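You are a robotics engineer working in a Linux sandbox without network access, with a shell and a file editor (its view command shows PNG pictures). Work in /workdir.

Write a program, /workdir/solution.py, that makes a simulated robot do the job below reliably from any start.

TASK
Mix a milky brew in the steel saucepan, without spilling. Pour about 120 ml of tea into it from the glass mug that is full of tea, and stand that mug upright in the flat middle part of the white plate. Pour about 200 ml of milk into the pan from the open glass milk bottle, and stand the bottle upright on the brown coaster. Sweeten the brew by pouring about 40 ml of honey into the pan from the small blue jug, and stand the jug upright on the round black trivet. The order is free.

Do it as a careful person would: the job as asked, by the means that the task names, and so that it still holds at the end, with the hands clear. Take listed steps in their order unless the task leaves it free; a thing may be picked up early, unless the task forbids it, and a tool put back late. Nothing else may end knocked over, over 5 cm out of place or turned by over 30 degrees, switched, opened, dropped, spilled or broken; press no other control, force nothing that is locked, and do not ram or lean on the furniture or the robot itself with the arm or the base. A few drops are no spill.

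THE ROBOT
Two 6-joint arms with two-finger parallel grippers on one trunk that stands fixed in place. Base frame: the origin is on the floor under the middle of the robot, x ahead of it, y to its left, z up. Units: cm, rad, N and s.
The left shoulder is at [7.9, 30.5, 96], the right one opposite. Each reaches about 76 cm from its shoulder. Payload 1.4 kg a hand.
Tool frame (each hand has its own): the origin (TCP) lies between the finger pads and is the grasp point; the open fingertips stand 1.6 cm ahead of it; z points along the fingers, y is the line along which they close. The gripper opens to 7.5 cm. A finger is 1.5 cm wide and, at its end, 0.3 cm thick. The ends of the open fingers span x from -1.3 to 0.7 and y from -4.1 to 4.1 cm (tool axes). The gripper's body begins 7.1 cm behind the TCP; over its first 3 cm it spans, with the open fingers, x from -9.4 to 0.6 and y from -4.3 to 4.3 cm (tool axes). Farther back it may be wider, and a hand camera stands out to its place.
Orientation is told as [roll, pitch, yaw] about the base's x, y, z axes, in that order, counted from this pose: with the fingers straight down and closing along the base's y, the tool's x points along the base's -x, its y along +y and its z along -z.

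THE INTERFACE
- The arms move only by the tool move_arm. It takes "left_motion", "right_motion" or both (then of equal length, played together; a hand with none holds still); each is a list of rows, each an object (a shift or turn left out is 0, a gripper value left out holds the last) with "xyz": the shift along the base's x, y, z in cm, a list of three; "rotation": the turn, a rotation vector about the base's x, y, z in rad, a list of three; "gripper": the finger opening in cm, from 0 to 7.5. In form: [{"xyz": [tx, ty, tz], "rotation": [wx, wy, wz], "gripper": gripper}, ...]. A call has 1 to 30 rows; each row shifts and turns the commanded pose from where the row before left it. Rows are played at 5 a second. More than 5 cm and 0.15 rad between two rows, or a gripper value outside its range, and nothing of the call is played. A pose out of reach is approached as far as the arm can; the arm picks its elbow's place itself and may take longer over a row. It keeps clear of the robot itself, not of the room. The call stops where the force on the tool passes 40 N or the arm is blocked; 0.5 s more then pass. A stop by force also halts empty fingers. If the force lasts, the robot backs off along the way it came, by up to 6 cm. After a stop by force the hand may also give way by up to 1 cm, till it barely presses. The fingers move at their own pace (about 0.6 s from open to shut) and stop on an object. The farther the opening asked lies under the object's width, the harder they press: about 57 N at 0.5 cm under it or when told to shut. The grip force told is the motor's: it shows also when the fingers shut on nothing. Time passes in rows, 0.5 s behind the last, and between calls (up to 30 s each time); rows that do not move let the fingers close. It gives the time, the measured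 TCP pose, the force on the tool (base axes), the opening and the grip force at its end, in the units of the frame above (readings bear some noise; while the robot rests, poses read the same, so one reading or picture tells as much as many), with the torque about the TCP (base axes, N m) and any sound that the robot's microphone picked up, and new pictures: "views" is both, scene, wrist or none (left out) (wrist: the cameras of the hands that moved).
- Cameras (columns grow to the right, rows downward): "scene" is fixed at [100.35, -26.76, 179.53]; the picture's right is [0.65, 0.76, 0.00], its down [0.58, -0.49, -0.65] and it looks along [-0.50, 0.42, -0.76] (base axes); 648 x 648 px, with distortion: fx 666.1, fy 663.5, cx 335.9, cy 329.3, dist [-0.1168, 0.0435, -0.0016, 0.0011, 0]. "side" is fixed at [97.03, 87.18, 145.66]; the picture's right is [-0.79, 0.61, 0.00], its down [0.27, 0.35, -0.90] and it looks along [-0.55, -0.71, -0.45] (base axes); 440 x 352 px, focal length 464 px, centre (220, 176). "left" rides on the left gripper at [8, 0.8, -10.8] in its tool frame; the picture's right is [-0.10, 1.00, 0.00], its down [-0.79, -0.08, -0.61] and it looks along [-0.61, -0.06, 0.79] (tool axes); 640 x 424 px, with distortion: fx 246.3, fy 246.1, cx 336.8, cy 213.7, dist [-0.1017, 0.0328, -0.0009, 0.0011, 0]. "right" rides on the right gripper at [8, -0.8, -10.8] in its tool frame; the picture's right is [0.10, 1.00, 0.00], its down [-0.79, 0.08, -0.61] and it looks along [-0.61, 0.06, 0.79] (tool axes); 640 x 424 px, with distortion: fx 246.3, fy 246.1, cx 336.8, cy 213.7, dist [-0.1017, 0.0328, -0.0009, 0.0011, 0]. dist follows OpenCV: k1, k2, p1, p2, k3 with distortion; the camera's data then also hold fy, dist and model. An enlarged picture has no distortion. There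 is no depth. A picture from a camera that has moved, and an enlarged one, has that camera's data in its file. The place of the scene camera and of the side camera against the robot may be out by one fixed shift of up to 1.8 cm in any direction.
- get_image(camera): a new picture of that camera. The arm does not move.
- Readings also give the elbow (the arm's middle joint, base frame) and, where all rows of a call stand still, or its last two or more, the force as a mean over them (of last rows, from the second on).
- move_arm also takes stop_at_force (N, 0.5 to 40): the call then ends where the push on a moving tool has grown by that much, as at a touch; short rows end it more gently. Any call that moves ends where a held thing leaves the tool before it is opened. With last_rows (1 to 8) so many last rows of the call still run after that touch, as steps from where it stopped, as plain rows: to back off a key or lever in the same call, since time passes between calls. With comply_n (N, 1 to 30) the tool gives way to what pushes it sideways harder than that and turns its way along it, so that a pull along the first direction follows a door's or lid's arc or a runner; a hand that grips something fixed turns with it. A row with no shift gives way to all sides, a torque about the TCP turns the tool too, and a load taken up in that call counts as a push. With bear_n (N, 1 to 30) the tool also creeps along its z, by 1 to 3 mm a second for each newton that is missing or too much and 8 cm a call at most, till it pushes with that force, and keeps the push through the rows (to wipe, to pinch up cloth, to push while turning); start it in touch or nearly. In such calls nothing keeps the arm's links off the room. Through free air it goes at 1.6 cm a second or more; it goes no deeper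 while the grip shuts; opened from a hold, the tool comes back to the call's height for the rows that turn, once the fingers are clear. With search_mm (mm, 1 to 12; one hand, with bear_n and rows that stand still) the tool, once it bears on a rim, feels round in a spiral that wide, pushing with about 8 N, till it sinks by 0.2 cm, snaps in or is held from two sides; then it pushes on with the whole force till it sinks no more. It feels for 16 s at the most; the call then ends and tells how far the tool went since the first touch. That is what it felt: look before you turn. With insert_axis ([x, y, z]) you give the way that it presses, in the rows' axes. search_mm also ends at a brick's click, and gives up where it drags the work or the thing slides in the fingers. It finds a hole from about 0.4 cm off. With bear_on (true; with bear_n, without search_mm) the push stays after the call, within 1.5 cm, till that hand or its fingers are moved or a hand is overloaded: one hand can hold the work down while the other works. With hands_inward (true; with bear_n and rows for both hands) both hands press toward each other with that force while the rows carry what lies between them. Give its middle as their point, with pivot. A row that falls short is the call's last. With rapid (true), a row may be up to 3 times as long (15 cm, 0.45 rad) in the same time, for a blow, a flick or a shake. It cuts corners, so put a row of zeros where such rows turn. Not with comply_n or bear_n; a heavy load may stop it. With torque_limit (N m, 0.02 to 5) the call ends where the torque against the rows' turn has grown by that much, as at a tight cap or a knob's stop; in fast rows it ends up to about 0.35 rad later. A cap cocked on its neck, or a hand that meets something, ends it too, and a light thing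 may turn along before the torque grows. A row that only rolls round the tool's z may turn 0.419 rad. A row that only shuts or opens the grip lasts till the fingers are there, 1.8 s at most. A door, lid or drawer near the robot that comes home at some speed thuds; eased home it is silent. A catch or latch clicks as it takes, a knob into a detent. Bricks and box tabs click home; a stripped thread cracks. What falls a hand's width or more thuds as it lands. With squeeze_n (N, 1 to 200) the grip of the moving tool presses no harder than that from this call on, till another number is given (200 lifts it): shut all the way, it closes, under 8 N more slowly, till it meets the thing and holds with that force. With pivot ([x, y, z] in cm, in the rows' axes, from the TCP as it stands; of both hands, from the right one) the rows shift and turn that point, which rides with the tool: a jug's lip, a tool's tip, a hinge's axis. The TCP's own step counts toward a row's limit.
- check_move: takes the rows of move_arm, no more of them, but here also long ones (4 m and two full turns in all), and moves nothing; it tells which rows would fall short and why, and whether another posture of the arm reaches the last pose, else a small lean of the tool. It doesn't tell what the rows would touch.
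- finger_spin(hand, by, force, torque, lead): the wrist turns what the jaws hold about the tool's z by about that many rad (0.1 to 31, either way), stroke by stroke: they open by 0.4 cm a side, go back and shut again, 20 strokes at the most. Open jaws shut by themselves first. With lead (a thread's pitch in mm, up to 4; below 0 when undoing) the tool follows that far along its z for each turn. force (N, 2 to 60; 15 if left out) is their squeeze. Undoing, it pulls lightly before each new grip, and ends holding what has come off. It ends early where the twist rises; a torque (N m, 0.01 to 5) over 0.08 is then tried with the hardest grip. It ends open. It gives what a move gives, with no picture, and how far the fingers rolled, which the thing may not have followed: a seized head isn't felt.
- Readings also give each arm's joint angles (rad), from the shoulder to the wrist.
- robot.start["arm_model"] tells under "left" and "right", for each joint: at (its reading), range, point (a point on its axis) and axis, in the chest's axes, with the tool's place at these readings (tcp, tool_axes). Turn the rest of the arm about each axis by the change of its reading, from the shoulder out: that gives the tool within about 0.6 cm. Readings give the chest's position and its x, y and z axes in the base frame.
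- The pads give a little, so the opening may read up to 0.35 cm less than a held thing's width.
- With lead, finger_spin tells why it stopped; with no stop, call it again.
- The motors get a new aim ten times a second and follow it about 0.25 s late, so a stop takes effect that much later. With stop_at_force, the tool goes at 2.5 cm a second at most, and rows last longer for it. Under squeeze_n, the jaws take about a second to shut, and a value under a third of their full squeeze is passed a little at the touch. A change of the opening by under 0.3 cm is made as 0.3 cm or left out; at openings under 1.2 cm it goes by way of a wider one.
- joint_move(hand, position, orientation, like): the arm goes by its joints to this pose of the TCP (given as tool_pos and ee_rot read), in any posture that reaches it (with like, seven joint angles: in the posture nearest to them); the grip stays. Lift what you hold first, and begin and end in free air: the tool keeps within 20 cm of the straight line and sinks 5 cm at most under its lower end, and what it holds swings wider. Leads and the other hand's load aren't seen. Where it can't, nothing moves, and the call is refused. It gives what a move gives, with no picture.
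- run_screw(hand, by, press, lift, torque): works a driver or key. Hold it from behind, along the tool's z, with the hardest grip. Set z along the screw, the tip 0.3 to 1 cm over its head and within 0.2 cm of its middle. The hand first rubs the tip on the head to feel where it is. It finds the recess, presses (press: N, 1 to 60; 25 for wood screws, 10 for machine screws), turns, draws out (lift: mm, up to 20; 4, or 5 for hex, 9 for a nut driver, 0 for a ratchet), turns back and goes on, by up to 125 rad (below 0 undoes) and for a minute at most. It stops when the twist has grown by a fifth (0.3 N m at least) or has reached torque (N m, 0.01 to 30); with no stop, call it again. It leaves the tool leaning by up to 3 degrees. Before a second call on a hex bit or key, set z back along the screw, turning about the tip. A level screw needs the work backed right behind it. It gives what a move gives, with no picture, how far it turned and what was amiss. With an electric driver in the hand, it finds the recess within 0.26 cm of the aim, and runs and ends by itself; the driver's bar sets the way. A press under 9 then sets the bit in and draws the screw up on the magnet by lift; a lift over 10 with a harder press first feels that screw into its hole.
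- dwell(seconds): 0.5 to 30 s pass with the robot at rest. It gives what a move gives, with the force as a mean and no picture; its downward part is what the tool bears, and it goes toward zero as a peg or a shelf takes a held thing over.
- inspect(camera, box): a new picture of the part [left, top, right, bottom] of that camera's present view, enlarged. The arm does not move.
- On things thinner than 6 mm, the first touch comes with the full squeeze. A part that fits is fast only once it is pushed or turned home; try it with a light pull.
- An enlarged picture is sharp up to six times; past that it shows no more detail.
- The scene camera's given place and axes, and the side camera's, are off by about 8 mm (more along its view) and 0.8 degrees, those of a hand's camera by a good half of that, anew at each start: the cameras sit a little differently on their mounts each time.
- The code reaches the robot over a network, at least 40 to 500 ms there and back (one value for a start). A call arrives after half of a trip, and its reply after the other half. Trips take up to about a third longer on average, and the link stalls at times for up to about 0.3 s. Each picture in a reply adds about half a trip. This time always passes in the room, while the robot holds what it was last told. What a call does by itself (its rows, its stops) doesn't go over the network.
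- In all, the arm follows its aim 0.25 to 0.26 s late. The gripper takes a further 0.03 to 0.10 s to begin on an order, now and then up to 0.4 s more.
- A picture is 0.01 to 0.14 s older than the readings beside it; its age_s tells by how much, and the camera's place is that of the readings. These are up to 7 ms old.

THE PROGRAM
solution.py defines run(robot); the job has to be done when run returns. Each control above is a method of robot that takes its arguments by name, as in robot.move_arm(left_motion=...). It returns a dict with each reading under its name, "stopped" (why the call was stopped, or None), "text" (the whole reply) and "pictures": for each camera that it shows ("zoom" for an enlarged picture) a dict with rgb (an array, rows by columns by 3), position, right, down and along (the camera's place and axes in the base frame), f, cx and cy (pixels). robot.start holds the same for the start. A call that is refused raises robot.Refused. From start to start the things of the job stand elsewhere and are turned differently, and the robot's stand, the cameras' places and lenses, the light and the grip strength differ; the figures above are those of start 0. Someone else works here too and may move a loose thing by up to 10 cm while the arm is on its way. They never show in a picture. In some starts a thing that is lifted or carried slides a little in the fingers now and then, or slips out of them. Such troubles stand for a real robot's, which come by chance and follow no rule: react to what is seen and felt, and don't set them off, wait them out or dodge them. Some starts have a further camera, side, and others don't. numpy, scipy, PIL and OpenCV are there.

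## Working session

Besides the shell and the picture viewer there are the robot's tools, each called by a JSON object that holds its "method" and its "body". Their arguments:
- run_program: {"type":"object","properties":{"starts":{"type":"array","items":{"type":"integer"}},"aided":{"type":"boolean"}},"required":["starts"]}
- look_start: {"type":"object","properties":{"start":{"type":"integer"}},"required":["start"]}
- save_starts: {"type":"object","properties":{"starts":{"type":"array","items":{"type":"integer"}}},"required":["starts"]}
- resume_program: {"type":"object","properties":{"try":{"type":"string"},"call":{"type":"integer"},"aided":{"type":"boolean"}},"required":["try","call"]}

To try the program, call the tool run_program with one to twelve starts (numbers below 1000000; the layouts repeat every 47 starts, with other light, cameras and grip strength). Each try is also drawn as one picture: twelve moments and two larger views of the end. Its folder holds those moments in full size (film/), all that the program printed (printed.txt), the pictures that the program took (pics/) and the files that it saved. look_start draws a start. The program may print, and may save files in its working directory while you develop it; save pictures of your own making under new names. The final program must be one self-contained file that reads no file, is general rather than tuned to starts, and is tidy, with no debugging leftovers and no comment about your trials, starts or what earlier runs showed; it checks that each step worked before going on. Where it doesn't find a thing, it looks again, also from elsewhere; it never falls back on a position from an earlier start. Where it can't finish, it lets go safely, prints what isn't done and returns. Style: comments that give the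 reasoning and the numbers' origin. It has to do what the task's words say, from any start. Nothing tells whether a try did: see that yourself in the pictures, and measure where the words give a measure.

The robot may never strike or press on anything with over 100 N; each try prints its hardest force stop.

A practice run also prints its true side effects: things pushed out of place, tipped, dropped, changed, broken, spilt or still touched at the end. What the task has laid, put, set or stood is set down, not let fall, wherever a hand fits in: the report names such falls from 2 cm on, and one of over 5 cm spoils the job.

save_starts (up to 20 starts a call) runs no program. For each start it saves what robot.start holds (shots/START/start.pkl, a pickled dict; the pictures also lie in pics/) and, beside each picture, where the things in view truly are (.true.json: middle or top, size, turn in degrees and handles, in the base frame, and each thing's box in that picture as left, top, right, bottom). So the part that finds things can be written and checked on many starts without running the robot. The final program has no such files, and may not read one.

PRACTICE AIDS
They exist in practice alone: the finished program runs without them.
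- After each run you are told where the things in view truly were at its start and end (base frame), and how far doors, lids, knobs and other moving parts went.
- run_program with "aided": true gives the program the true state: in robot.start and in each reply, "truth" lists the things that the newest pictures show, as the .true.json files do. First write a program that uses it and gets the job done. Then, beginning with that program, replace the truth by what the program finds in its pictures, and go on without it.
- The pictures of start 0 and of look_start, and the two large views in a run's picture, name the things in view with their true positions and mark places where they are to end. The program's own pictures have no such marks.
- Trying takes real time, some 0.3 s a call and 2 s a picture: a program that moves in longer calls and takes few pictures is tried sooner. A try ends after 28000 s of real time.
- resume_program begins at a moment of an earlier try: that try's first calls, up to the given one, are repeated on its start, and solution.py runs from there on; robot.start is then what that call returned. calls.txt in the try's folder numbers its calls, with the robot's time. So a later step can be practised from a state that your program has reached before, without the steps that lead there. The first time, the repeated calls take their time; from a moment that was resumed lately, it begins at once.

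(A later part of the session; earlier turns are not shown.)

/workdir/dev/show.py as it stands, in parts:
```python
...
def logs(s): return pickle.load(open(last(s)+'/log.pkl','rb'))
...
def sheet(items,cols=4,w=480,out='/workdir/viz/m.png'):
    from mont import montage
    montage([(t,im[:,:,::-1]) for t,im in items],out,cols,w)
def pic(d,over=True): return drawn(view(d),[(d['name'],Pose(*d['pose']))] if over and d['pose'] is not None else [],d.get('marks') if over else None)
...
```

```bash
cd /workdir; cat src/e_plan.py
```

```text
# ---------------------------------------------------------------- planning

AMPLE = 3.0   # clearances are followed up to this, cm
ENOUGH = 2.2  # more than this makes a plan no better: the map is good to 0.7 cm, the hand to 0.5
AZIMUTHS = np.arange(-170, 181, 10) * DEG


def things_gap(things, points, radii):
    """Least distance of each set of balls (..., n, 3) from the things."""
    gaps, radii = np.full(points.shape[:-1], AMPLE), np.broadcast_to(radii, points.shape[:-1])
    for name, pose in things.items():
        shape, own = SHAPES[name], placed(SHAPES[name].balls, pose)
        margin = AMPLE + radii.max(initial=0) + 1.5
        near = points[..., 2] < own[:, 2].max() + margin
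        for axis in (0, 1):
            near &= (points[..., axis] > own[:, axis].min() - margin) & (points[..., axis] < own[:, axis].max() + margin)
        local = (points[near] - pose.p) @ pose.R
        gaps[near] = np.minimum(gaps[near], np.minimum(shape.body_gap(local), shape.handle_gap(local)) - radii[near])
    return gaps.min(-1)


def without(things, *names):
    return {name: pose for name, pose in things.items() if name not in names}


class Mover:
    """One hand, with or without a vessel in it; `hold` is the vessel's pose in the tool frame."""

    def __init__(self, hand, vessel=None, hold=None, opening=OPEN):
        self.hand, self.vessel, self.hold = hand, vessel, hold
        self.balls = hand_balls(hand, opening)
        self.load = None if vessel is None else SHAPES[vessel].balls

    def clearance(self, tools, things, resting_on=None):
        """For each way (the last axis of the stack `tools`): its least room to the arm's limits,
        the worktop and the things. If the way ends with the load standing, `resting_on` lists what
        it may touch besides the worktop, and it may come ever nearer to its neighbours."""
        tools = tools.full()
        room, arm = posture(self.hand, tools)
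        room = np.minimum(room.min(-1), AMPLE)
        live = room > 0
        tools, arm = tools.at(live), arm[live]
        points = tools.carry(self.balls[:, :3])
        gaps = [things_gap(things, arm, ARM_BALL), things_gap(things, points, self.balls[:, 3]),
                1.5 * (points[..., 2] - self.balls[:, 3] - COUNTER).min(-1)]
        if self.vessel:
            points = (tools @ self.hold).carry(self.load[:, :3])
            gap = things_gap(without(things, *resting_on or ()), points, self.load[:, 3])
            if resting_on is None:
                gaps += [gap, points[..., 2].min(-1) - COUNTER]
            else:
                gaps.append(gap + np.linspace(0, 1.5, gap.shape[-1]))
        room = np.array(room)
        room[live] = np.minimum(room[live], np.minimum.reduce(gaps).min(-1))
        return room

    def overload(self, tools):
        """The cost of postures in which the load bends the hand down far. From about 15 degrees
        on, friction included, the robot takes itself for blocked and lets the hand sink."""
        give = sag(self.hand, tools, self.hold.carry(SHAPES[self.vessel].centre[None])[0])
        bent = JOBS[self.vessel].weight() * np.hypot(give[..., 1:4].sum(-1), give[..., 4])
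        return 0.5 * np.maximum(bent / DEG - 11.5, 0)

    def tool_for(self, vessel_pose):
        return vessel_pose @ self.hold.inverse()

    def route(self, start, end, things):
        """The way from `start` to `end` that keeps clear best: direct, or lifted and drawn in."""
        ends = min(self.clearance(chain(start, end), things), 2.5)
        best, best_room = None, -np.inf
        for rise, draw in [(0, 0), (4, 0), (8, 0), (8, 6), (13, 0), (13, 6), (13, 14), (19, 6), (19, 14), (25, 14)]:
            level = min(start.p[2], end.p[2]) + rise
            stops = [start]
            for pose in (start, end):
                inward = unit((shoulder(self.hand) - pose.p) * [1, 1, 0])
                inward *= np.clip(np.linalg.norm(pose.p - shoulder(self.hand)) - 50, 0, draw)
                stops.append(pose.shifted(max(level - pose.p[2], 0) * UP + inward))
            stops = stops + [end] if rise else [start, end]
            legs = [sweep(self.hand, a, b, 8 + int(np.linalg.norm(b.p - a.p) / 2)) for a, b in zip(stops, stops[1:])]
            room = self.clearance(chain(*legs), things)
            if room > best_room:
                best, best_room = legs, room
            if room > ends - 0.2:
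                break
        return best, best_room


def slides(tools, offsets, count=4):
    """Straight ways that end at `tools` and begin `offsets` (back, up) from them. With a third
    number, the fingers begin raised by so many degrees, and are as they should be 2/3 along."""
    tools, (back, up, raised) = tools.full(), (*offsets, 0)[:3]
    shares, azimuth = np.linspace(1, 0, count), azimuth_of(tools.R[..., None, :, 2])
    return Pose(tools.p[..., None, :] + (up * UP - back * heading(azimuth)) * shares[:, None],
                turn(heading(azimuth - np.pi / 2), raised * DEG * np.maximum(1.5 * shares - 0.5, 0)) @ tools.R[..., None, :, :])


def strain(hand, tools):
    """How far the fingers point away from the arm's own direction (rad); ties go to the least."""
    return np.abs(wrap(azimuth_of(tools.R[..., 2]) - azimuth_of(tools.p - shoulder(hand))))


class Grasp(NamedTuple):
    hand: str
    vessel: str
    grip: Grip
    hold: Pose  # the vessel's pose in the tool frame

    def mover(self):
        return Mover(self.hand, self.vessel, self.hold, self.grip.width)

    def snugness(self):
        """Clearance between the vessel's handle and the hand, on the way in and when shut."""
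        tool, gaps = self.hold.inverse(), []
        for mover, way in [(Mover(self.hand), slides(tool, self.grip.ways[0], 8)), (self.mover(), tool)]:
            gaps.append((SHAPES[self.vessel].handle_gap(way.carry(mover.balls[:, :3])) - mover.balls[:, 3]).min())
        return min(gaps)


def all_grasps(vessel):
    grasps = []
    for hand, grip in itertools.product(SIDE, JOBS[vessel].grips):
        for pitch, handle in itertools.product(grip.pitches, grip.handles):
            tool = Pose(np.array([-grip.short, 0, grip.height]), tool_axes(0, pitch * DEG))
            grasps.append(Grasp(hand, vessel, grip, tool.inverse() @ upright(np.zeros(3), handle * DEG)))
    return [grasp for grasp in grasps if grasp.snugness() > 0.3]


LIFTS = ((0.0, 4.0), (4.0, 3.5), (0.0, 4.0, 12), (2.0, 3.5, 12))  # (back, up, raised) to where a vessel is lifted, and from where it is set down


class Stand(NamedTuple):
    """Taking a vessel from a place, or putting it there."""
    worth: float  # mainly the least clearance, cm
    pose: Pose
    lift: tuple
    way: tuple


def rate_stands(grasp, poses, things, resting_on=()):
    """The worth of the grasp at each of the vessel's poses, with the best lift and way there."""
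    mover, rest = grasp.mover(), without(things, grasp.vessel)
    tools = mover.tool_for(poses)
    lifts = np.minimum([mover.clearance(slides(tools, lift), rest, resting_on) for lift in LIFTS], ENOUGH)
    ways = np.minimum([Mover(grasp.hand).clearance(slides(tools, way), rest) for way in grasp.grip.ways], ENOUGH)
    worth = np.minimum(lifts.max(0), ways.max(0)) - 0.2 * strain(grasp.hand, tools) - mover.overload(tools)
    return worth, lifts.argmax(0), ways.argmax(0)


def best_stand(grasp, poses, things, resting_on=(), cost=0.0):
    poses = chain(poses)
    worth, lift, way = rate_stands(grasp, poses, things, resting_on)
    i = (worth - cost).argmax()
    return Stand(float((worth - cost)[i]), poses.at(i), LIFTS[lift[i]], grasp.grip.ways[way[i]])


def all_ways_round(places):
    """A vessel at each of the places, turned every way."""
    return chain(upright(places[:, None], AZIMUTHS))


def plan_on_mat(grasp, things):
    """The best way to stand the vessel on its mat."""
    job = JOBS[grasp.vessel]
    middle = things[job.mat].p + job.seat * UP
    offsets = np.vstack([np.zeros((1, 3))] + [circle(0, job.leeway * k, 8) for k in (0.6, 1) if job.leeway])
    poses = all_ways_round(middle + offsets)
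    return best_stand(grasp, poses, things, [job.mat], 0.04 * np.linalg.norm(poses.p - middle, axis=1) ** 2)


class Pour(NamedTuple):
    """Tilting a vessel over the pan."""
    worth: float
    lip: np.ndarray    # the point of its rim that the liquid leaves by, in its own frame
    toward: float      # azimuth of the stream
    tilts: np.ndarray
    places: np.ndarray  # of the lip at those tilts

    def vessel_at(self, tilt):
        toward, index = np.asarray(self.toward), np.interp(tilt, self.tilts, np.arange(len(self.tilts)))
        R = turn(np.cross(UP, heading(toward)), tilt) @ turn(UP, toward - azimuth_of(self.lip))
        shares = np.maximum(1 - np.abs(np.asarray(index)[..., None] - np.arange(len(self.tilts))), 0)
        return Pose(shares @ self.places - R @ self.lip, R)


DRY = 39 * DEG  # up to this tilt nothing runs out of any of the vessels
LANDING = 5.2   # the stream stays this near the pan's middle; the pan's inside radius is 8.7 cm


def lip_heights(shape, lip, tilts):
    """The lowest heights of the lip at which the vessel stays 2.2 cm above the pan's rim."""
    pan, toward = SHAPES["pan"], unit(lip * [1, 1, 0])
    points = (shape.balls[:, :3] - lip) @ np.swapaxes(turn(np.cross(UP, toward), tilts), -1, -2)
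    over_pan = np.hypot(points[..., 0], points[..., 1]) < pan.width + 5
    return pan.height + 2.2 + np.where(over_pan, -points[..., 2], 0.5).max(-1).clip(0.5)


def stream_gap(grasp, lip, tilts):
    """How far the middle of the falling stream stays from the hand."""
    pour = Pour(0, lip, 0.0, tilts, np.zeros((len(tilts), 3)))
    mover = grasp.mover()
    balls = placed(mover.balls, mover.tool_for(pour.vessel_at(tilts)))
    stream = grid([0], [0], -np.arange(10))
    return (np.linalg.norm(balls[..., None, :3] - stream, axis=-1) - balls[..., 3:]).min()


def plan_pour(grasp, things):
    """The best way to tilt the vessel over the pan. A weak flow clings to the wall and drips from
    the foot, so the lip goes past the pan's middle, as far as the stream's arc allows."""
    shape, job, mover = SHAPES[grasp.vessel], JOBS[grasp.vessel], grasp.mover()
    pan, rest, toward = things["pan"].p, without(things, grasp.vessel), AZIMUTHS[:, None]
    inward = unit((shoulder(grasp.hand) - pan) * [1, 1, 0])
    # A steep hand can't hold the jug upright over the pan: it comes there tilted a little already.
    starts = [(0, 0)] + ([(15, 0), (15, 8), (15, 16)] if shape.spout else [])  # first tilt, and how far drawn in
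    best = Pour(-np.inf, *[None] * 4)
    for side, (first, drawn) in itertools.product(grasp.grip.pours, starts):
        lip = shape.lip(np.pi if shape.spout else azimuth_of(grasp.hold.R[2]) + side * DEG)
        tilts = np.r_[np.linspace(first * DEG, DRY, 4)[:-1], np.linspace(DRY, job.steepest * DEG, 6)]
        # The farther a grip's own lip is from its first choice, the more the weight twists the grip.
        cost = 0.008 * abs(abs(side) - abs(grasp.grip.pours[0])) + 0.01 * (first + drawn)
        cost += 0.6 * max(2.5 - stream_gap(grasp, lip, tilts[-3:]), 0)
        for nearer, higher in itertools.product((0, 2, 3.5), (0, 2.5, 6)):
            if ENOUGH - cost - 0.12 * nearer - 0.1 * higher < best.worth:
                continue
            ahead = nearer * heading(toward) @ inward
            past = min(np.sqrt(LANDING ** 2 - nearer ** 2) - job.throw, 2.5) - np.maximum(ahead, 0)
            places = pan + (lip_heights(shape, lip, tilts) + higher)[:, None] * UP + past[..., None] * heading(toward)
            places = places + (nearer + drawn * np.interp(tilts, tilts[[0, 3]], [1, 0]))[:, None] * inward
            tools = mover.tool_for(Pour(0, lip, toward, tilts, places).vessel_at(tilts))
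            worth = np.minimum(mover.clearance(tools, rest), ENOUGH) - 0.2 * strain(grasp.hand, tools).mean(-1)
            worth -= cost + 0.12 * nearer + 0.1 * higher + mover.overload(tools).max(-1)
            i = worth.argmax()
            if worth[i] > best.worth:
                best = Pour(float(worth[i]), lip, AZIMUTHS[i], tilts, places[i])
    return best


class Errand(NamedTuple):
    """What to do with one grasp: pour or not, and where to put the vessel (None: on its mat)."""
    worth: float
    grasp: Grasp
    pours: bool
    rest_at: Pose = None


REGRASP = 0.5  # what another grasp costs, in cm of clearance


def plan_errand(vessel, things, to_pour, spots, bonus=lambda grasp: 0.0):
    """The first errand of the best chain of up to three that gets the vessel poured and on its mat.
    Between them it may rest at `spots`. A chain is worth as much as its tightest step."""
    grasps, mat = all_grasps(vessel), [JOBS[vessel].mat]
    takes = np.array([best_stand(grasp, things[vessel], things, mat).worth + bonus(grasp) for grasp in grasps])
    if SHAPES[vessel].handle is None:  # then all grasps of one hand and pitch are alike once it is lifted
        count = len(JOBS[vessel].grips[0].handles)
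        keep = takes.reshape(-1, count).argmax(1) + np.arange(0, len(takes), count)
        grasps, takes = [grasps[i] for i in keep], takes[keep]
    ends = np.array([plan_on_mat(grasp, things).worth for grasp in grasps])
    pours = np.array([plan_pour(grasp, things).worth if to_pour else np.inf for grasp in grasps])
    direct = np.minimum.reduce([takes, pours, ends]) + 0.02 * takes
    best = Errand(direct.max(), grasps[direct.argmax()], to_pour)
    if best.worth > ENOUGH - 2 * REGRASP:
        return best

    rests = all_ways_round(spots)
    stands = np.array([rate_stands(grasp, rests, things)[0] for grasp in grasps])
    stands -= 0.005 * np.linalg.norm(rests.p - things[vessel].p, axis=1)

    def onward(limits):
        """For each rest, the worth of going on from there by a grasp that is worth `limits` after."""
        return np.minimum(stands, limits[:, None]).max(0)

    finish = onward(ends)
    again = np.minimum(stands, finish).max(1)  # for each grasp: to another rest, and from there to the mat
    chains = [(to_pour, 1, finish), (to_pour, 2, onward(again))]
    if to_pour:
        chains += [(False, 1, onward(np.minimum(pours, ends))), (False, 2, onward(np.minimum(pours, again)))]
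    for pouring, regrasps, later in chains:
        firsts = (np.minimum(takes, pours) if pouring else takes)[:, None]
        worth = np.minimum(np.minimum(firsts, stands), later) + 0.02 * (firsts + stands + later) / 3 - REGRASP * regrasps
        i, j = np.unravel_index(worth.argmax(), worth.shape)
        if worth[i, j] > best.worth:
            best = Errand(worth[i, j], grasps[i], pouring, rests.at(j))
    return best
```

```bash
cd /workdir; cat src/f_robot.py src/g_cook.py
```

```text
# ---------------------------------------------------------------- driving the arms

LEVER = 17.0  # a turn of the hand counts as the way of a point this far from its axis, cm


def gap_between(a, b):
    """The shift and the turn (a rotation vector) that lead from pose `a` to pose `b`."""
    return b.p - a.p, turn_vector(b.R @ np.swapaxes(a.R, -1, -2))


class Arm:
    """One arm. Its joints are soft: a full bottle pulls the hand down by 6 cm. So each joint is
    commanded beyond its aim, by what the load will bend it and by a trim for its friction."""

    def __init__(self, robot, hand):
        self.robot, self.hand = robot, hand
        self.read(robot.start)
        self.aim = self.command = self.pose
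        self.vessel = self.hold = None
        self.weight, self.centre = 0.0, np.zeros(3)  # the load that the command allows for (N, tool frame)
        self.trim = np.zeros(6)

    def read(self, reply):
        axes = Rotation.from_euler("xyz", reply[f"{self.hand}_ee_rot"]).as_matrix() @ np.diag([-1.0, 1.0, -1.0])
        self.pose = Pose(np.array(reply[f"{self.hand}_tool_pos"], float), axes)
        self.opening = reply[f"{self.hand}_grip_width"]
        self.force = np.array(reply[f"{self.hand}_contact_force"], float)
        self.time = reply["time_s"]

    def mover(self):
        return Mover(self.hand, self.vessel, self.hold, self.opening)

    def load(self):
        """The held vessel's pose."""
        return self.pose @ self.hold

    def angles(self, tool):
        return joint_angles(self.hand, tool)

    def commands_for(self, path, weights):
        lead = self.trim - np.asarray(weights)[..., None] * sag(self.hand, path, self.centre)
        return tool_pose(self.hand, self.angles(path) + lead)

    def play(self, rows, **options):
        reply = self.robot.move_arm(**{f"{self.hand}_motion": rows}, **options)
        self.read(reply)
        if reply["stopped"]:
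            # The command is now where the hand stood, and a load has pulled the hand down from there.
            self.aim, self.trim = self.pose, np.zeros(6)
            self.command = self.commands_for(self.pose, self.weight)
            raise Trouble(f"the {self.hand} arm was stopped: {reply['stopped']}")

    def step_through(self, commands):
        """Plays one row for each of the commands. The robot rounds rows, so that is done here
        already, and each row makes up for the rounding of the last."""
        rows = []
        for command in zip(*chain(commands)):
            shift, twist = gap_between(self.command, Pose(*command))
            shift, twist = shift.round(2), twist.round(4)
            rows.append({"xyz": shift.tolist(), "rotation": twist.tolist()})
            self.command = Pose(self.command.p + shift, turn(twist) @ self.command.R)
        self.play(rows)

    def drive(self, commands, pace):
        """Takes the command along a path at up to `pace` cm a row, easing in and out of each call."""
        path = chain(self.command, commands)
        shifts, turns = gap_between(path.at(slice(-1)), path.at(slice(1, None)))
        steps = np.maximum(np.linalg.norm(shifts, axis=1), LEVER * np.linalg.norm(turns, axis=1)) + 1e-6
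        run = np.r_[0, np.cumsum(steps)]
        axes_at = Slerp(run, Rotation.from_matrix(path.R))
        stops = np.linspace(0, run[-1], int(run[-1] / (26 * pace)) + 2)
        for begin, end in zip(stops, stops[1:]):
            count = int((end - begin) / pace) + 4
            speeds = np.minimum(np.minimum(np.arange(count), np.arange(count)[::-1]) + 0.5, 3)
            at = np.minimum(begin + (end - begin) * np.cumsum(speeds) / speeds.sum(), run[-1])
            self.step_through(Pose(np.stack([np.interp(at, run, column) for column in path.p.T], -1),
                                   axes_at(at).as_matrix()))

    def go(self, path, pace=2.4, keep_trim=False):
        """Moves the hand along a path of poses. The trim only holds for the last direction."""
        path = chain(path)
        self.aim, self.trim = path.at(-1), self.trim * keep_trim
        self.drive(self.commands_for(path, self.weight), pace)

    def settle(self, within=0.2, tries=4):
        """Trims the command until the hand reads its aim. Friction takes under 2 degrees."""
        for _ in range(tries):
            shift, twist = gap_between(self.pose, self.aim)
            if max(np.linalg.norm(shift), LEVER * np.linalg.norm(twist) / 1.5) < within:
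                return
            missing = self.angles(self.aim) - self.angles(self.pose)
            self.trim = np.clip(self.trim + 0.9 * missing, -2 * DEG, 2 * DEG)
            self.go(self.aim, 1.0, keep_trim=True)

    def borne(self):
        """The weight that bends the joints as they read now, give or take 0.7 N of friction."""
        give = sag(self.hand, self.pose, self.centre)
        return float(give @ (self.angles(self.pose) - self.angles(self.command)) / (give @ give))

    def grip(self, opening, **options):
        self.play([{"gripper": float(opening)}, {}, {}, {}], **options)


# ---------------------------------------------------------------- looking

def thing_screens(name, pose):
    """Balls that hide what the thing hides."""
    balls = SHAPES[name].balls
    return placed(balls + [0, 0, 0, 1.0] * (balls[:, 3:] == 0), pose)


class Eyes:
    """Takes pictures, with the cameras' errors mended and what hides things marked."""

    def __init__(self, robot, arms, things):
        self.robot, self.arms, self.things = robot, arms, things
        self.first = dict(robot.start["pictures"])
        self.fixed = [name for name in ("scene", "side") if name in self.first]
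        self.mends = {name: upright(np.zeros(3)) for name in self.first}  # a hand's is in its tool frame
        self.whites = {name: worktop_tone(View(self.first[name])) for name in self.fixed}
        self.first_tools = {hand: arm.pose for hand, arm in arms.items()}

    def _view(self, camera, picture, about, moved=None):
        mend = self.mends[camera]
        if camera in self.arms:
            tool = self.arms[camera].pose
            mend = tool @ mend @ (moved or tool).inverse()
        view = View(picture, mend)
        view.white = self.whites.get(camera, view.white)
        screens = [arm_screens(hand, arm.pose, arm.opening) for hand, arm in self.arms.items()]
        solid = dict(self.things, **{arm.vessel: arm.load() for arm in self.arms.values() if arm.vessel})
        screens += [thing_screens(name, pose) for name, pose in solid.items() if name != about and not SHAPES[name].flat]
        screens = np.vstack(screens)
        # A camera can't be hidden by its own housing and stalk.
        view.screens = screens[np.linalg.norm(screens[:, :3] - view.eye, axis=1) > screens[:, 3] + 2.5]
        return view

    def expected(self, camera, about=None):
        """The camera as it stands now, without taking a picture: to tell what it would see."""
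        return self._view(camera, self.first[camera], about, self.first_tools.get(camera))

    def wide(self, camera, about=None):
        """A new picture. The thing `about` isn't counted as hiding anything."""
        return self._view(camera, self.robot.get_image(camera=camera)["pictures"][camera], about)

    def close(self, camera, name, pose, margin):
        """An enlarged picture of the thing at that pose, with `margin` cm round it."""
        view = self.expected(camera)
        points = pose.carry(SHAPES[name].balls[:, :3])
        points = (points + margin * np.vstack([np.eye(3), -np.eye(3)])[:, None]).reshape(-1, 3)
        reply = self.robot.inspect(camera=camera, box=view.box_round(points))
        return self._view(camera, reply["pictures"]["zoom"], name)


# ---------------------------------------------------------------- the job

SQUEEZE = 200.0


class Cook:
    def __init__(self, robot):
        self.robot, self.things = robot, {}
        self.arms = {hand: Arm(robot, hand) for hand in SIDE}
        self.eyes = Eyes(robot, self.arms, self.things)

    def fold(self, arm):
        """Takes the arm from its first pose to behind the worktop's edge. The fingers may stand
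        close to the things, so they first go straight back at their own height."""
        out = hanging(arm.hand, SIDE[arm.hand] * azimuth_of(arm.pose.p - shoulder(arm.hand))).p
        arm.go(chain(Pose(np.r_[out[:2], arm.pose.p[2]], arm.pose.R), Pose(out, arm.pose.R)))
        arm.go(sweep(arm.hand, arm.aim, hanging(arm.hand, PARKED)))

    def calibrate(self, arm):
        view = self.eyes.wide(arm.hand)
        self.eyes.whites[arm.hand] = worktop_tone(view)
        view.screens = view.screens[:0]
        self.eyes.mends[arm.hand], share = mount_error(view, arm.pose)

    def travel(self, arm, end):
        legs, room = arm.mover().route(arm.aim, end, without(self.things, arm.vessel))
        print("travel room", round(float(room), 1))  # DEV
        for leg in legs:
            arm.go(leg, 2.4 if arm.vessel is None else 1.6)

    def park(self, arm):
        self.travel(arm, lookout(arm.hand))
        arm.go(sweep(arm.hand, arm.aim, hanging(arm.hand, PARKED)))

    def take(self, grasp):
        arm, name, shape = self.arms[grasp.hand], grasp.vessel, SHAPES[grasp.vessel]
        stand = best_stand(grasp, self.things[name], self.things, [JOBS[name].mat])
        seen, mover = stand.pose, grasp.mover()
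        offset = slides(mover.tool_for(seen), stand.way).at(0).p - mover.tool_for(seen).p
        self.travel(arm, mover.tool_for(seen).shifted(offset))
        arm.settle(0.4)
        for across, share in [(2.5, 0.8), (0.8, 0.4), (0.5, 0.0), (0.4, 0.0)]:
            view = self.eyes.wide(arm.hand, name)
            found, sure = locate(view, shape, seen, across, 0.07 if across > 1 else 0.03)
            keep("take", view, name, found)  # DEV
            seen = found @ upright(np.zeros(3), azimuth_of(found.R.T @ stand.pose.R[:, 0]))
            print("seen", seen.p - stand.pose.p, seen.R[:2, 2] / DEG, round(sure, 2))  # DEV
            arm.go(mover.tool_for(seen).shifted(share * offset), 1.0, keep_trim=True)
            arm.settle()
        arm.grip(0, squeeze_n=SQUEEZE)
        arm.vessel, arm.hold = name, grasp.hold
        self.see_hold(arm)
        arm.weight, arm.centre = JOBS[name].weight(), arm.hold.carry(shape.centre[None])[0]
        arm.go(arm.aim, 0.8)
        print("borne", arm.borne())  # DEV
        arm.go(slides(arm.aim, stand.lift).at(slice(None, None, -1)), 0.8)
        print("borne", arm.borne())  # DEV
        self.see_hold(arm)
        del self.things[name]

    def see_hold(self, arm):
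        view = self.eyes.wide(arm.hand, arm.vessel)
        found, sure = locate(view, SHAPES[arm.vessel], arm.load(), 0.8, 0.05)
        keep("hold", view, arm.vessel, found)  # DEV
        found = found @ upright(np.zeros(3), azimuth_of(found.R.T @ arm.load().R[:, 0]))
        print("hold", np.array(gap_between(arm.load(), found)) * [[1], [1 / DEG]], round(sure, 2))  # DEV
        arm.hold = arm.pose.inverse() @ found

    def put(self, arm, stand):
        name = arm.vessel
        way = slides(arm.mover().tool_for(stand.pose), stand.lift)
        self.travel(arm, way.at(0))
        arm.settle(0.3)
        arm.go(way.at(slice(1, -1)), 0.8)
        arm.settle(0.3)
        for _ in range(4):
            arm.go(arm.aim.shifted(-1.6 * UP), 0.3, keep_trim=True)
            print("down", arm.aim.p, arm.pose.p, arm.borne())  # DEV
            if arm.pose.p[2] > arm.aim.p[2] + 1.2:
                break
        arm.weight = 0.0
        arm.go(arm.pose, 0.5)
        self.things[name] = upright(arm.load().p, azimuth_of(arm.load().R[:, 0]))
        arm.vessel = None
        arm.grip(OPEN)
        arm.go(slides(arm.aim, stand.way).at(slice(None, None, -1)), 1.0)
```

```bash
cd /workdir/dev; cat spy.py common3.py keys.py p9.py show.py z.py; ls /workdir; ls /workdir/runs 2>/dev/null | tail -5
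```

```text
# ---- development wrapper
import pickle, sys, traceback
np.set_printoptions(precision=2, suppress=True, linewidth=220)
exec('''NAMES={'glass mug':'mug','steel saucepan':'pan','glass milk bottle':'bottle','milk jug':'jug','white plate':'plate','coaster':'coaster','trivet':'trivet'}''')
def truth_map(truth):
    T={}
    for t in truth or []:
        n=NAMES.get(t['name'])
        if not n or n in T: continue
        c=np.array(t.get('centre',t.get('top')),float);y=np.radians(t['yaw'])
        c=c-heading(y)*{'mug':1.2,'pan':9.2,'jug':1.85}.get(n,0);c[2]=t['foot_top_z'][0] if 'foot_top_z' in t else 90
        T[n]=upright(c,y)
    return T
LOG=[];OUT=[sys.stdout];VIEWS=[]
def say(*a,**k): print(*a,file=OUT[0],**k);print(*a)
def jpg(rgb): return cv2.imencode('.jpg',rgb,[cv2.IMWRITE_JPEG_QUALITY,96,cv2.IMWRITE_JPEG_SAMPLING_FACTOR,cv2.IMWRITE_JPEG_SAMPLING_FACTOR_444])[1]
def keep(tag,view,name=None,pose=None,**more):
    "log a view with a fitted pose"
    if not hasattr(view,'_jpg'): view._jpg=jpg(view.rgb)
    VIEWS.append(dict(tag=tag,call=len(LOG),jpg=view._jpg,cam=tuple(view.camera),focal=view.focal,centre=view.centre,dist=view.dist,white=view.white,
        screens=view.screens.astype(np.float32),name=name,pose=None if pose is None else tuple(pose),**more))
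    return len(VIEWS)-1
class Spy:
    def __init__(s,robot): s._r=robot;s.start=robot.start;s.Refused=robot.Refused;s.truth=truth_map(robot.start.get('truth'));s.raw=robot.start.get('truth')
    def __getattr__(s,k):
        f=getattr(s._r,k)
        def g(**kw):
            r=f(**kw);s.last=r;LOG.append((k,kw,{a:b for a,b in r.items() if a!='pictures'}))
            if r.get('truth'): s.truth.update(truth_map(r['truth']));s.raw=r['truth']
            if k=='move_arm':
                h='left' if 'left_motion' in kw else 'right'
                print(f"   #{len(LOG)} t={r['time_s']} {h} n={len(kw[h+'_motion'])}",np.array(r[h+'_tool_pos']),'F',np.array(r[h+'_contact_force']),'w',r[h+'_grip_width'],r[h+'_grasp_force'],r['stopped'] or '',
                      *[f'{a}: {b}' for a,b in r.items() if not a.startswith(('left_','right_','chest')) and a not in('pictures','text','time_s','stopped','truth') and 'allow a turn' not in a])
            return r
        return g
_run=globals().get('run')
def run(robot):
    OUT[0]=sys.stdout;sys.stdout=open('out.txt','w')
    try: (globals().get('main') or _run)(Spy(robot))
    except Exception: traceback.print_exc(file=sys.stdout);traceback.print_exc(file=OUT[0],limit=-3)
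    pickle.dump((LOG,VIEWS),open('log.pkl','wb'));sys.stdout.close();sys.stdout=OUT[0]
def prep(robot):
    C=Cook(robot);C.things.update(robot.truth)
    for a in C.arms.values(): C.fold(a)
    robot.get_image(camera='scene');C.things.update(robot.truth);return C
def direct(C,v,pours=True,hand=None):
    G=[g for g in all_grasps(v) if hand in(None,g.hand)];t=np.array([best_stand(g,C.things[v],C.things).worth for g in G]);o=np.argsort(-t)[:10]
    return max([G[i] for i in o],key=lambda g:min(best_stand(g,C.things[v],C.things).worth,plan_pour(g,C.things).worth if pours else 9,plan_on_mat(g,C.things).worth))
def shots(C,a,tag,cams):
    for c in cams:
        if c in C.eyes.first:
            if c==a.hand: keep(tag,C.eyes.wide(c,a.vessel),a.vessel,a.load())
            else: keep(tag,C.eyes.close(c,a.vessel,a.load().shifted(-3*UP),7),a.vessel,a.load())
def tru(robot,v):
    t=[t for t in robot.raw if NAMES.get(t['name'])==v]
    return (t[0]['centre'],t[0]['yaw'],t[0]['tilt']) if t else ([0]*3,0,0)
def tip(C,a,P,tilts,V):
    path=a.mover().tool_for(P.vessel_at(np.array(tilts,float)*DEG));a.aim=path.at(-1);a.weight=JOBS[a.vessel].weight(V)
    a.step_through(a.commands_for(path,a.weight))
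def tilt_of(a): return round(np.degrees(np.arccos(a.load().R[2,2])),1)
SHAPES['pan2']=SHAPES['pan']
def off_pan(g,T):
    "a pour onto the table"
    best=None
    for p in [T['coaster'].p*[1,1,0]+[0,0,90],T['plate'].p*[1,1,0]+[0,0,90],T['pan'].p+[-10,20,0],T['pan'].p+[-6,-32,0]]:
        P=plan_pour(g,dict(T,pan2=T['pan'],pan=upright(p,0)))
        if best is None or P.worth>best.worth: best=P
    return best
STARTS= {(61.6, 47.4): 0, (51.9, 38.1): 1, (65.6, 30.7): 2, (62.6, 45.0): 3, (60.0, 58.2): 4, (47.3, 45.2): 5, (56.1, 52.9): 6, (50.8, 46.6): 7, (40.3, 14.3): 8, (56.1, 61.7): 9, (48.4, 45.2): 10, (59.0, 49.0): 11, (63.0, 46.7): 12, (63.2, 46.2): 13, (59.8, 48.2): 14, (55.4, 48.2): 15, (57.0, 41.5): 16, (65.7, 10.3): 17, (59.9, 39.3): 18, (55.8, 42.4): 19, (46.5, 47.1): 20, (67.5, 42.3): 21, (53.1, 55.1): 22, (54.2, 26.9): 23, (55.7, 38.5): 24, (65.1, 12.2): 25, (51.3, 52.6): 26, (56.6, 57.9): 27, (41.0, 22.5): 28, (40.7, 30.7): 29, (55.8, 55.3): 30, (53.0, 52.3): 31, (53.4, 39.3): 32, (56.7, 56.5): 33, (63.5, 43.4): 34, (67.1, 47.7): 35, (57.6, 36.7): 36, (53.8, 44.2): 37, (55.0, 43.7): 38, (52.5, 9.3): 39, (53.8, 57.0): 40, (46.6, 40.5): 41, (55.4, 37.4): 42, (54.4, 50.2): 43, (59.5, 49.5): 44, (58.2, 42.7): 45, (48.3, 25.0): 46}
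def number(robot): return min(STARTS.items(),key=lambda kv:np.hypot(*(robot.truth["bottle"].p[:2]-kv[0])))[1]
PLAN={13:('jug',[72]),26:('jug',[77]),34:('jug',[82]),3:('mug',[58,64,70]),6:('mug',[56,62]),9:('bottle',[84,88,92]),19:('bottle',[83,87])}
def main(robot):
    v,tops=PLAN[number(robot)];C=prep(robot);T=C.things;home=T[v]
    if v=='jug': g=max([g for g in all_grasps(v) if g.grip.pours],key=lambda g:best_stand(g,T[v],T).worth)
    else: g=direct(C,v)
    a=C.arms[g.hand];a.go(sweep(a.hand,a.aim,lookout(a.hand)));C.calibrate(a)
    C.take(g);P=off_pan(g._replace(hold=a.hold),T);t0=P.tilts[0]/DEG;V=JOBS[v].usual
    C.travel(a,a.mover().tool_for(P.vessel_at(P.tilts[0])));a.settle(.3)
    def gauge():
        robot.dwell(seconds=1.0);C.see_hold(a);keep('gauge',C.eyes.wide(a.hand,v),v,a.load(),t=a.time,true=tru(robot,v)[2],tilt=tilt_of(a))
    ready={'jug':57,'mug':42,'bottle':72}[v]
    for top in tops:
        gauge();a.go(a.mover().tool_for(P.vessel_at(np.linspace(t0,ready,9)*DEG)),1.8);a.settle(.3)
        keep('ready',C.eyes.wide(a.hand,v),v,a.load(),t=a.time,tilt=tilt_of(a),true=tru(robot,v)[2]);say('ready',tilt_of(a),tru(robot,v)[2],a.opening,end='; ')
        if v=='jug':
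            for th in np.arange(58.5,69.1,1.5):
                tip(C,a,P,[th]*3,V);keep(f't{th}',C.eyes.wide(a.hand,v),v,a.load(),t=a.time,tilt=tilt_of(a),true=tru(robot,v)[2])
            tip(C,a,P,np.linspace(69,top,5)[1:],V)
            for k in range(6):
                robot.dwell(seconds=1.0);keep(f'h{k}',C.eyes.wide(a.hand,v),v,a.load(),t=a.time,tilt=tilt_of(a),true=tru(robot,v)[2])
            say('top',tilt_of(a),tru(robot,v)[2])
            tip(C,a,P,np.r_[top-np.arange(1,6)*6,top-30],V-40)
        else:
            rate={'mug':1.,'bottle':.5}[v];n=9
            up=np.r_[np.linspace(ready,top-n*rate,5)[1:],top-rate*np.arange(n)[::-1],[top]*3];V-=60
            tip(C,a,P,np.r_[up,top-np.array([3,9,16,23,29,33])],V+30);say('t',round(a.time,1))
        a.weight=JOBS[v].weight(V);a.go(a.mover().tool_for(P.vessel_at(np.linspace(top-33,t0,6)*DEG)),1.8);a.settle(.3)
    gauge();C.put(a,best_stand(g._replace(hold=a.hold),home,T));keep('after',C.eyes.wide(a.hand,v),v,T[v]);C.travel(a,lookout(a.hand))
from sol import *
import pickle,sys,glob
np.set_printoptions(precision=2,suppress=True,linewidth=200)
def last(s): return sorted(glob.glob(f'/workdir/runs/*_start{s}'))[-1] if str(s).isdigit() else glob.glob(f'/workdir/runs/{s}*')[0]
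def logs(s): return pickle.load(open(last(s)+'/log.pkl','rb'))
def view(d):
    c=Pose(*d['cam']);v=View(dict(rgb=cv2.imdecode(d['jpg'],1),position=c.p,right=c.R[:,0],down=c.R[:,1],along=c.R[:,2],f=d['focal'][0],fy=d['focal'][1],cx=d['centre'][0]+.5,cy=d['centre'][1]+.5,dist=d['dist']))
    v.white=d['white'];v.screens=d['screens'].astype(float);return v
def dots(im,v,P,col,r=1.2):
    for u in v.project(P):
        if np.abs(u).max()<3000: cv2.circle(im,(int(u[0]*16),int(u[1]*16)),int(r*16),col,-1,cv2.LINE_AA,4)
def drawn(v,items=(),marks=None):
    im=v.rgb[:,:,::-1].copy()
    for n,p in items:
        P,_=seen_outline(v,SHAPES[n],p);ok=v.sees(P);dots(im,v,P[ok],(0,255,0));dots(im,v,P[~ok],(0,0,255),.8)
    if marks is not None: dots(im,v,np.array(marks),(255,255,0),1)
    return im[::-1,::-1].copy() if v.camera.R[2,1]>0.05 else im
def sheet(items,cols=4,w=480,out='/workdir/viz/m.png'):
    from mont import montage
    montage([(t,im[:,:,::-1]) for t,im in items],out,cols,w)
def pic(d,over=True): return drawn(view(d),[(d['name'],Pose(*d['pose']))] if over and d['pose'] is not None else [],d.get('marks') if over else None)
if __name__=='__main__':
    items=[]
    for s in sys.argv[1].split(','):
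        L,V=logs(s);sel=sys.argv[2] if len(sys.argv)>2 else ''
        if sel=='?': print([(i,d['tag'],d['name']) for i,d in enumerate(V)]);continue
        idx=eval(sel) if sel[:1] in '[r' and sel[:2]!='re' and sel[:2]!='ri' and sel else [i for i,d in enumerate(V) if __import__('re').search(sel,f"{d['tag']} {d['name']}")]
        items+=[(f"{s}/{i} {V[i]['tag']}",pic(V[i],len(sys.argv)<6)) for i in idx if i<len(V)]
    if items: sheet(items[:40],*[int(a) for a in sys.argv[3:5]])
from show import *
from mont import montage
def crop(d,pt,half,gam=.55,w=300):
    v=view(d);p=Pose(*d['pose']).carry(np.array([pt],float))[0];u=v.project(p);h=half*v.scale(p)
    M=np.array([[2*h/w,0,u[0]-h],[0,2*h/w,u[1]-h]])
    im=cv2.warpAffine(v.rgb,M,(w,w),flags=cv2.WARP_INVERSE_MAP|cv2.INTER_CUBIC);im=(255*(im/255.)**gam).astype(np.uint8)
    return im[::-1,::-1].copy() if v.camera.R[2,1]>0.05 or d['dist'] is not None and v.size[0]==640 else im
if __name__=='__main__':
    items=[]
    for a in sys.argv[4:]:
        s,idx=a.split(':');L,V=logs(s)
        items+=[(f"{s[-3:]}/{i} {V[i]['tag']}",crop(V[i],eval(sys.argv[1]),float(sys.argv[2]),float(sys.argv[3]))) for i in eval(idx)]
    montage(items,'/workdir/viz/m.png',5,300)
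dev
pics
runs
shots
solution.py
src
start0
viz
022_start26
022_start3
022_start34
022_start6
022_start9
```

```bash
cd /workdir/dev; export OMP_NUM_THREADS=1 OPENBLAS_NUM_THREADS=1; python3 show.py 3,6,9,19 "?"; python3 show.py 3,6 "gauge" 4 480 x
```

```text
[(0, 'take', 'mug'), (1, 'take', 'mug'), (2, 'take', 'mug'), (3, 'take', 'mug'), (4, 'hold', 'mug'), (5, 'hold', 'mug'), (6, 'hold', 'mug'), (7, 'gauge', 'mug'), (8, 'ready', 'mug'), (9, 'hold', 'mug'), (10, 'gauge', 'mug'), (11, 'ready', 'mug'), (12, 'hold', 'mug'), (13, 'gauge', 'mug'), (14, 'ready', 'mug'), (15, 'hold', 'mug'), (16, 'gauge', 'mug'), (17, 'after', 'mug')]
[(0, 'take', 'mug'), (1, 'take', 'mug'), (2, 'take', 'mug'), (3, 'take', 'mug'), (4, 'hold', 'mug'), (5, 'hold', 'mug'), (6, 'hold', 'mug'), (7, 'gauge', 'mug'), (8, 'ready', 'mug'), (9, 'hold', 'mug'), (10, 'gauge', 'mug'), (11, 'ready', 'mug'), (12, 'hold', 'mug'), (13, 'gauge', 'mug'), (14, 'after', 'mug')]
[(0, 'take', 'bottle'), (1, 'take', 'bottle'), (2, 'take', 'bottle'), (3, 'take', 'bottle'), (4, 'hold', 'bottle'), (5, 'hold', 'bottle'), (6, 'hold', 'bottle'), (7, 'gauge', 'bottle'), (8, 'ready', 'bottle'), (9, 'hold', 'bottle'), (10, 'gauge', 'bottle'), (11, 'ready', 'bottle'), (12, 'hold', 'bottle'), (13, 'gauge', 'bottle'), (14, 'ready', 'bottle'), (15, 'hold', 'bottle'), (16, 'gauge', 'bottle'), (17, 'after', 'bottle')]
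[(0, 'take', 'bottle'), (1, 'take', 'bottle'), (2, 'take', 'bottle'), (3, 'take', 'bottle'), (4, 'hold', 'bottle'), (5, 'hold', 'bottle'), (6, 'hold', 'bottle'), (7, 'gauge', 'bottle'), (8, 'ready', 'bottle'), (9, 'hold', 'bottle'), (10, 'gauge', 'bottle'), (11, 'ready', 'bottle'), (12, 'hold', 'bottle'), (13, 'gauge', 'bottle'), (14, 'after', 'bottle')]
```

View /workdir/viz/m.png

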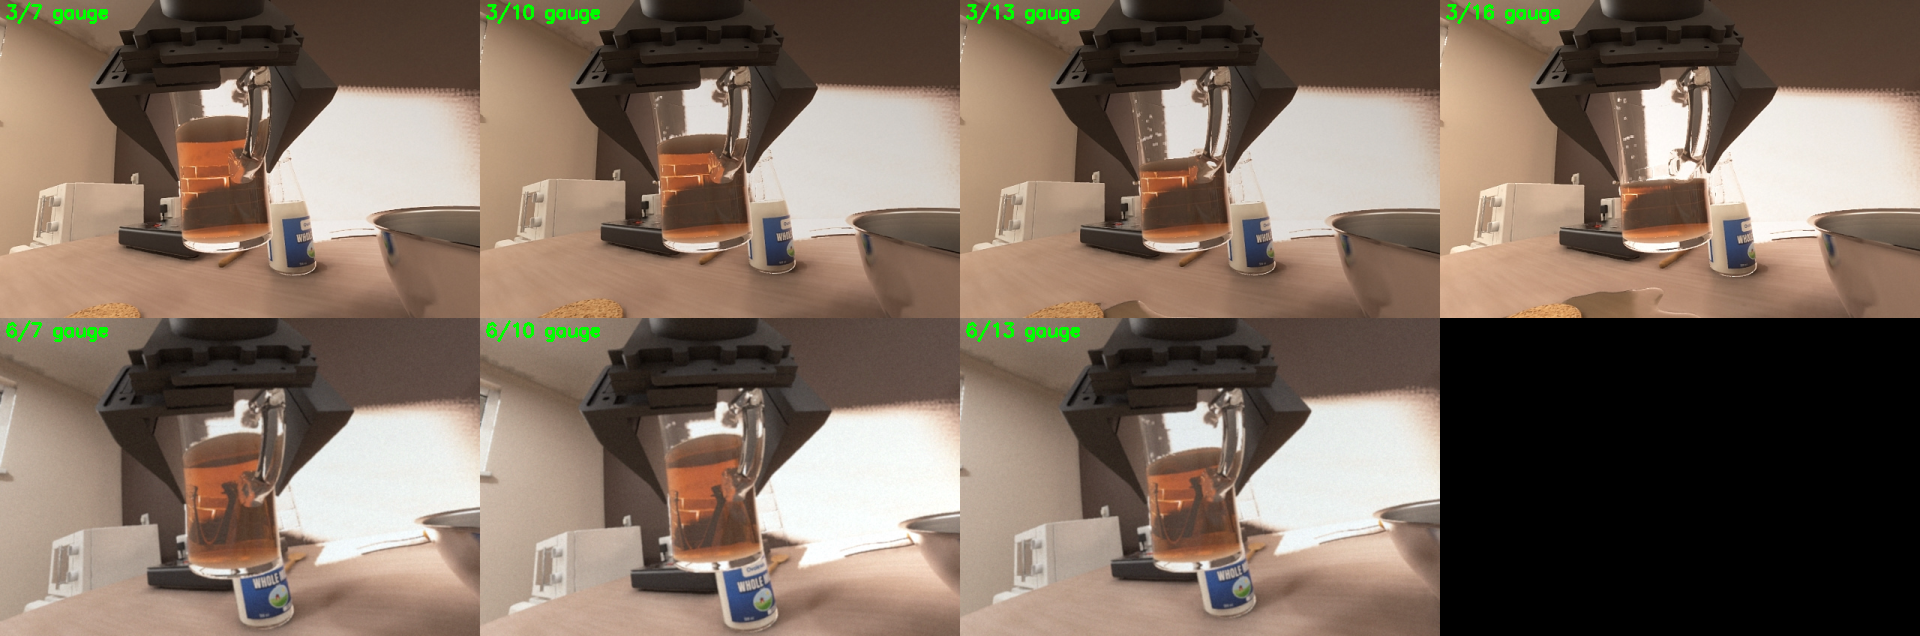

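```bash
cd /workdir/dev; export OMP_NUM_THREADS=1 OPENBLAS_NUM_THREADS=1; python3 show.py 9,19 "gauge" 4 480 x
```

```text
(no output)
```

View /workdir/viz/m.png

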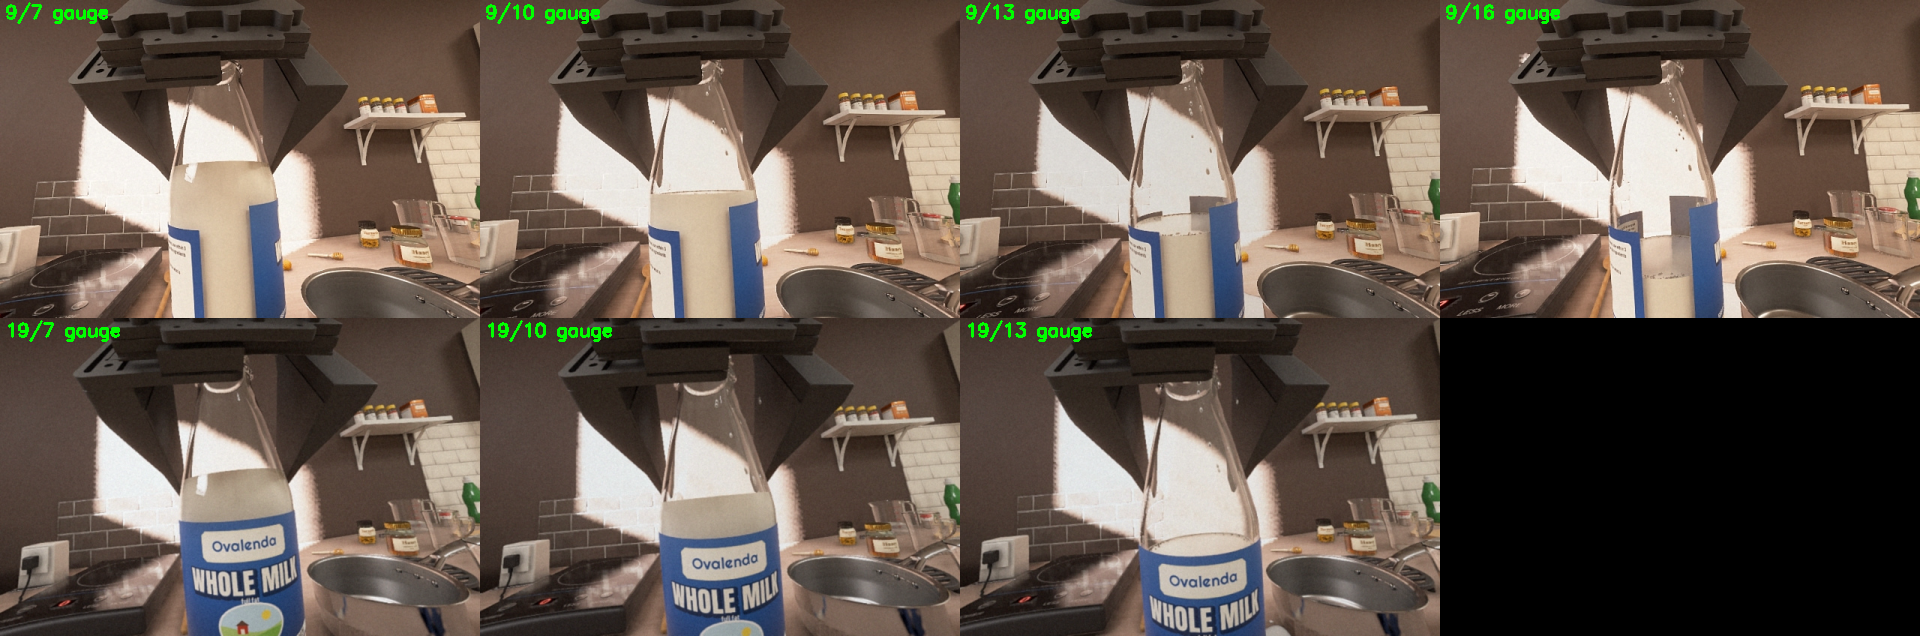

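```bash
cd /workdir/dev; export OMP_NUM_THREADS=1 OPENBLAS_NUM_THREADS=1; cat > q.py <<'E'
from show import *
items=[]
for s,idx in [(9,[0,1,8,14]),(19,[0,1,8,11]),(3,[0,1,8,14])]:
    L,V=logs(s);items+=[(f"{s}/{i} {V[i]['tag']}",pic(V[i],False)) for i in idx]
sheet(items,4,480)
E
python3 q.py
```

```text
(no output)
```

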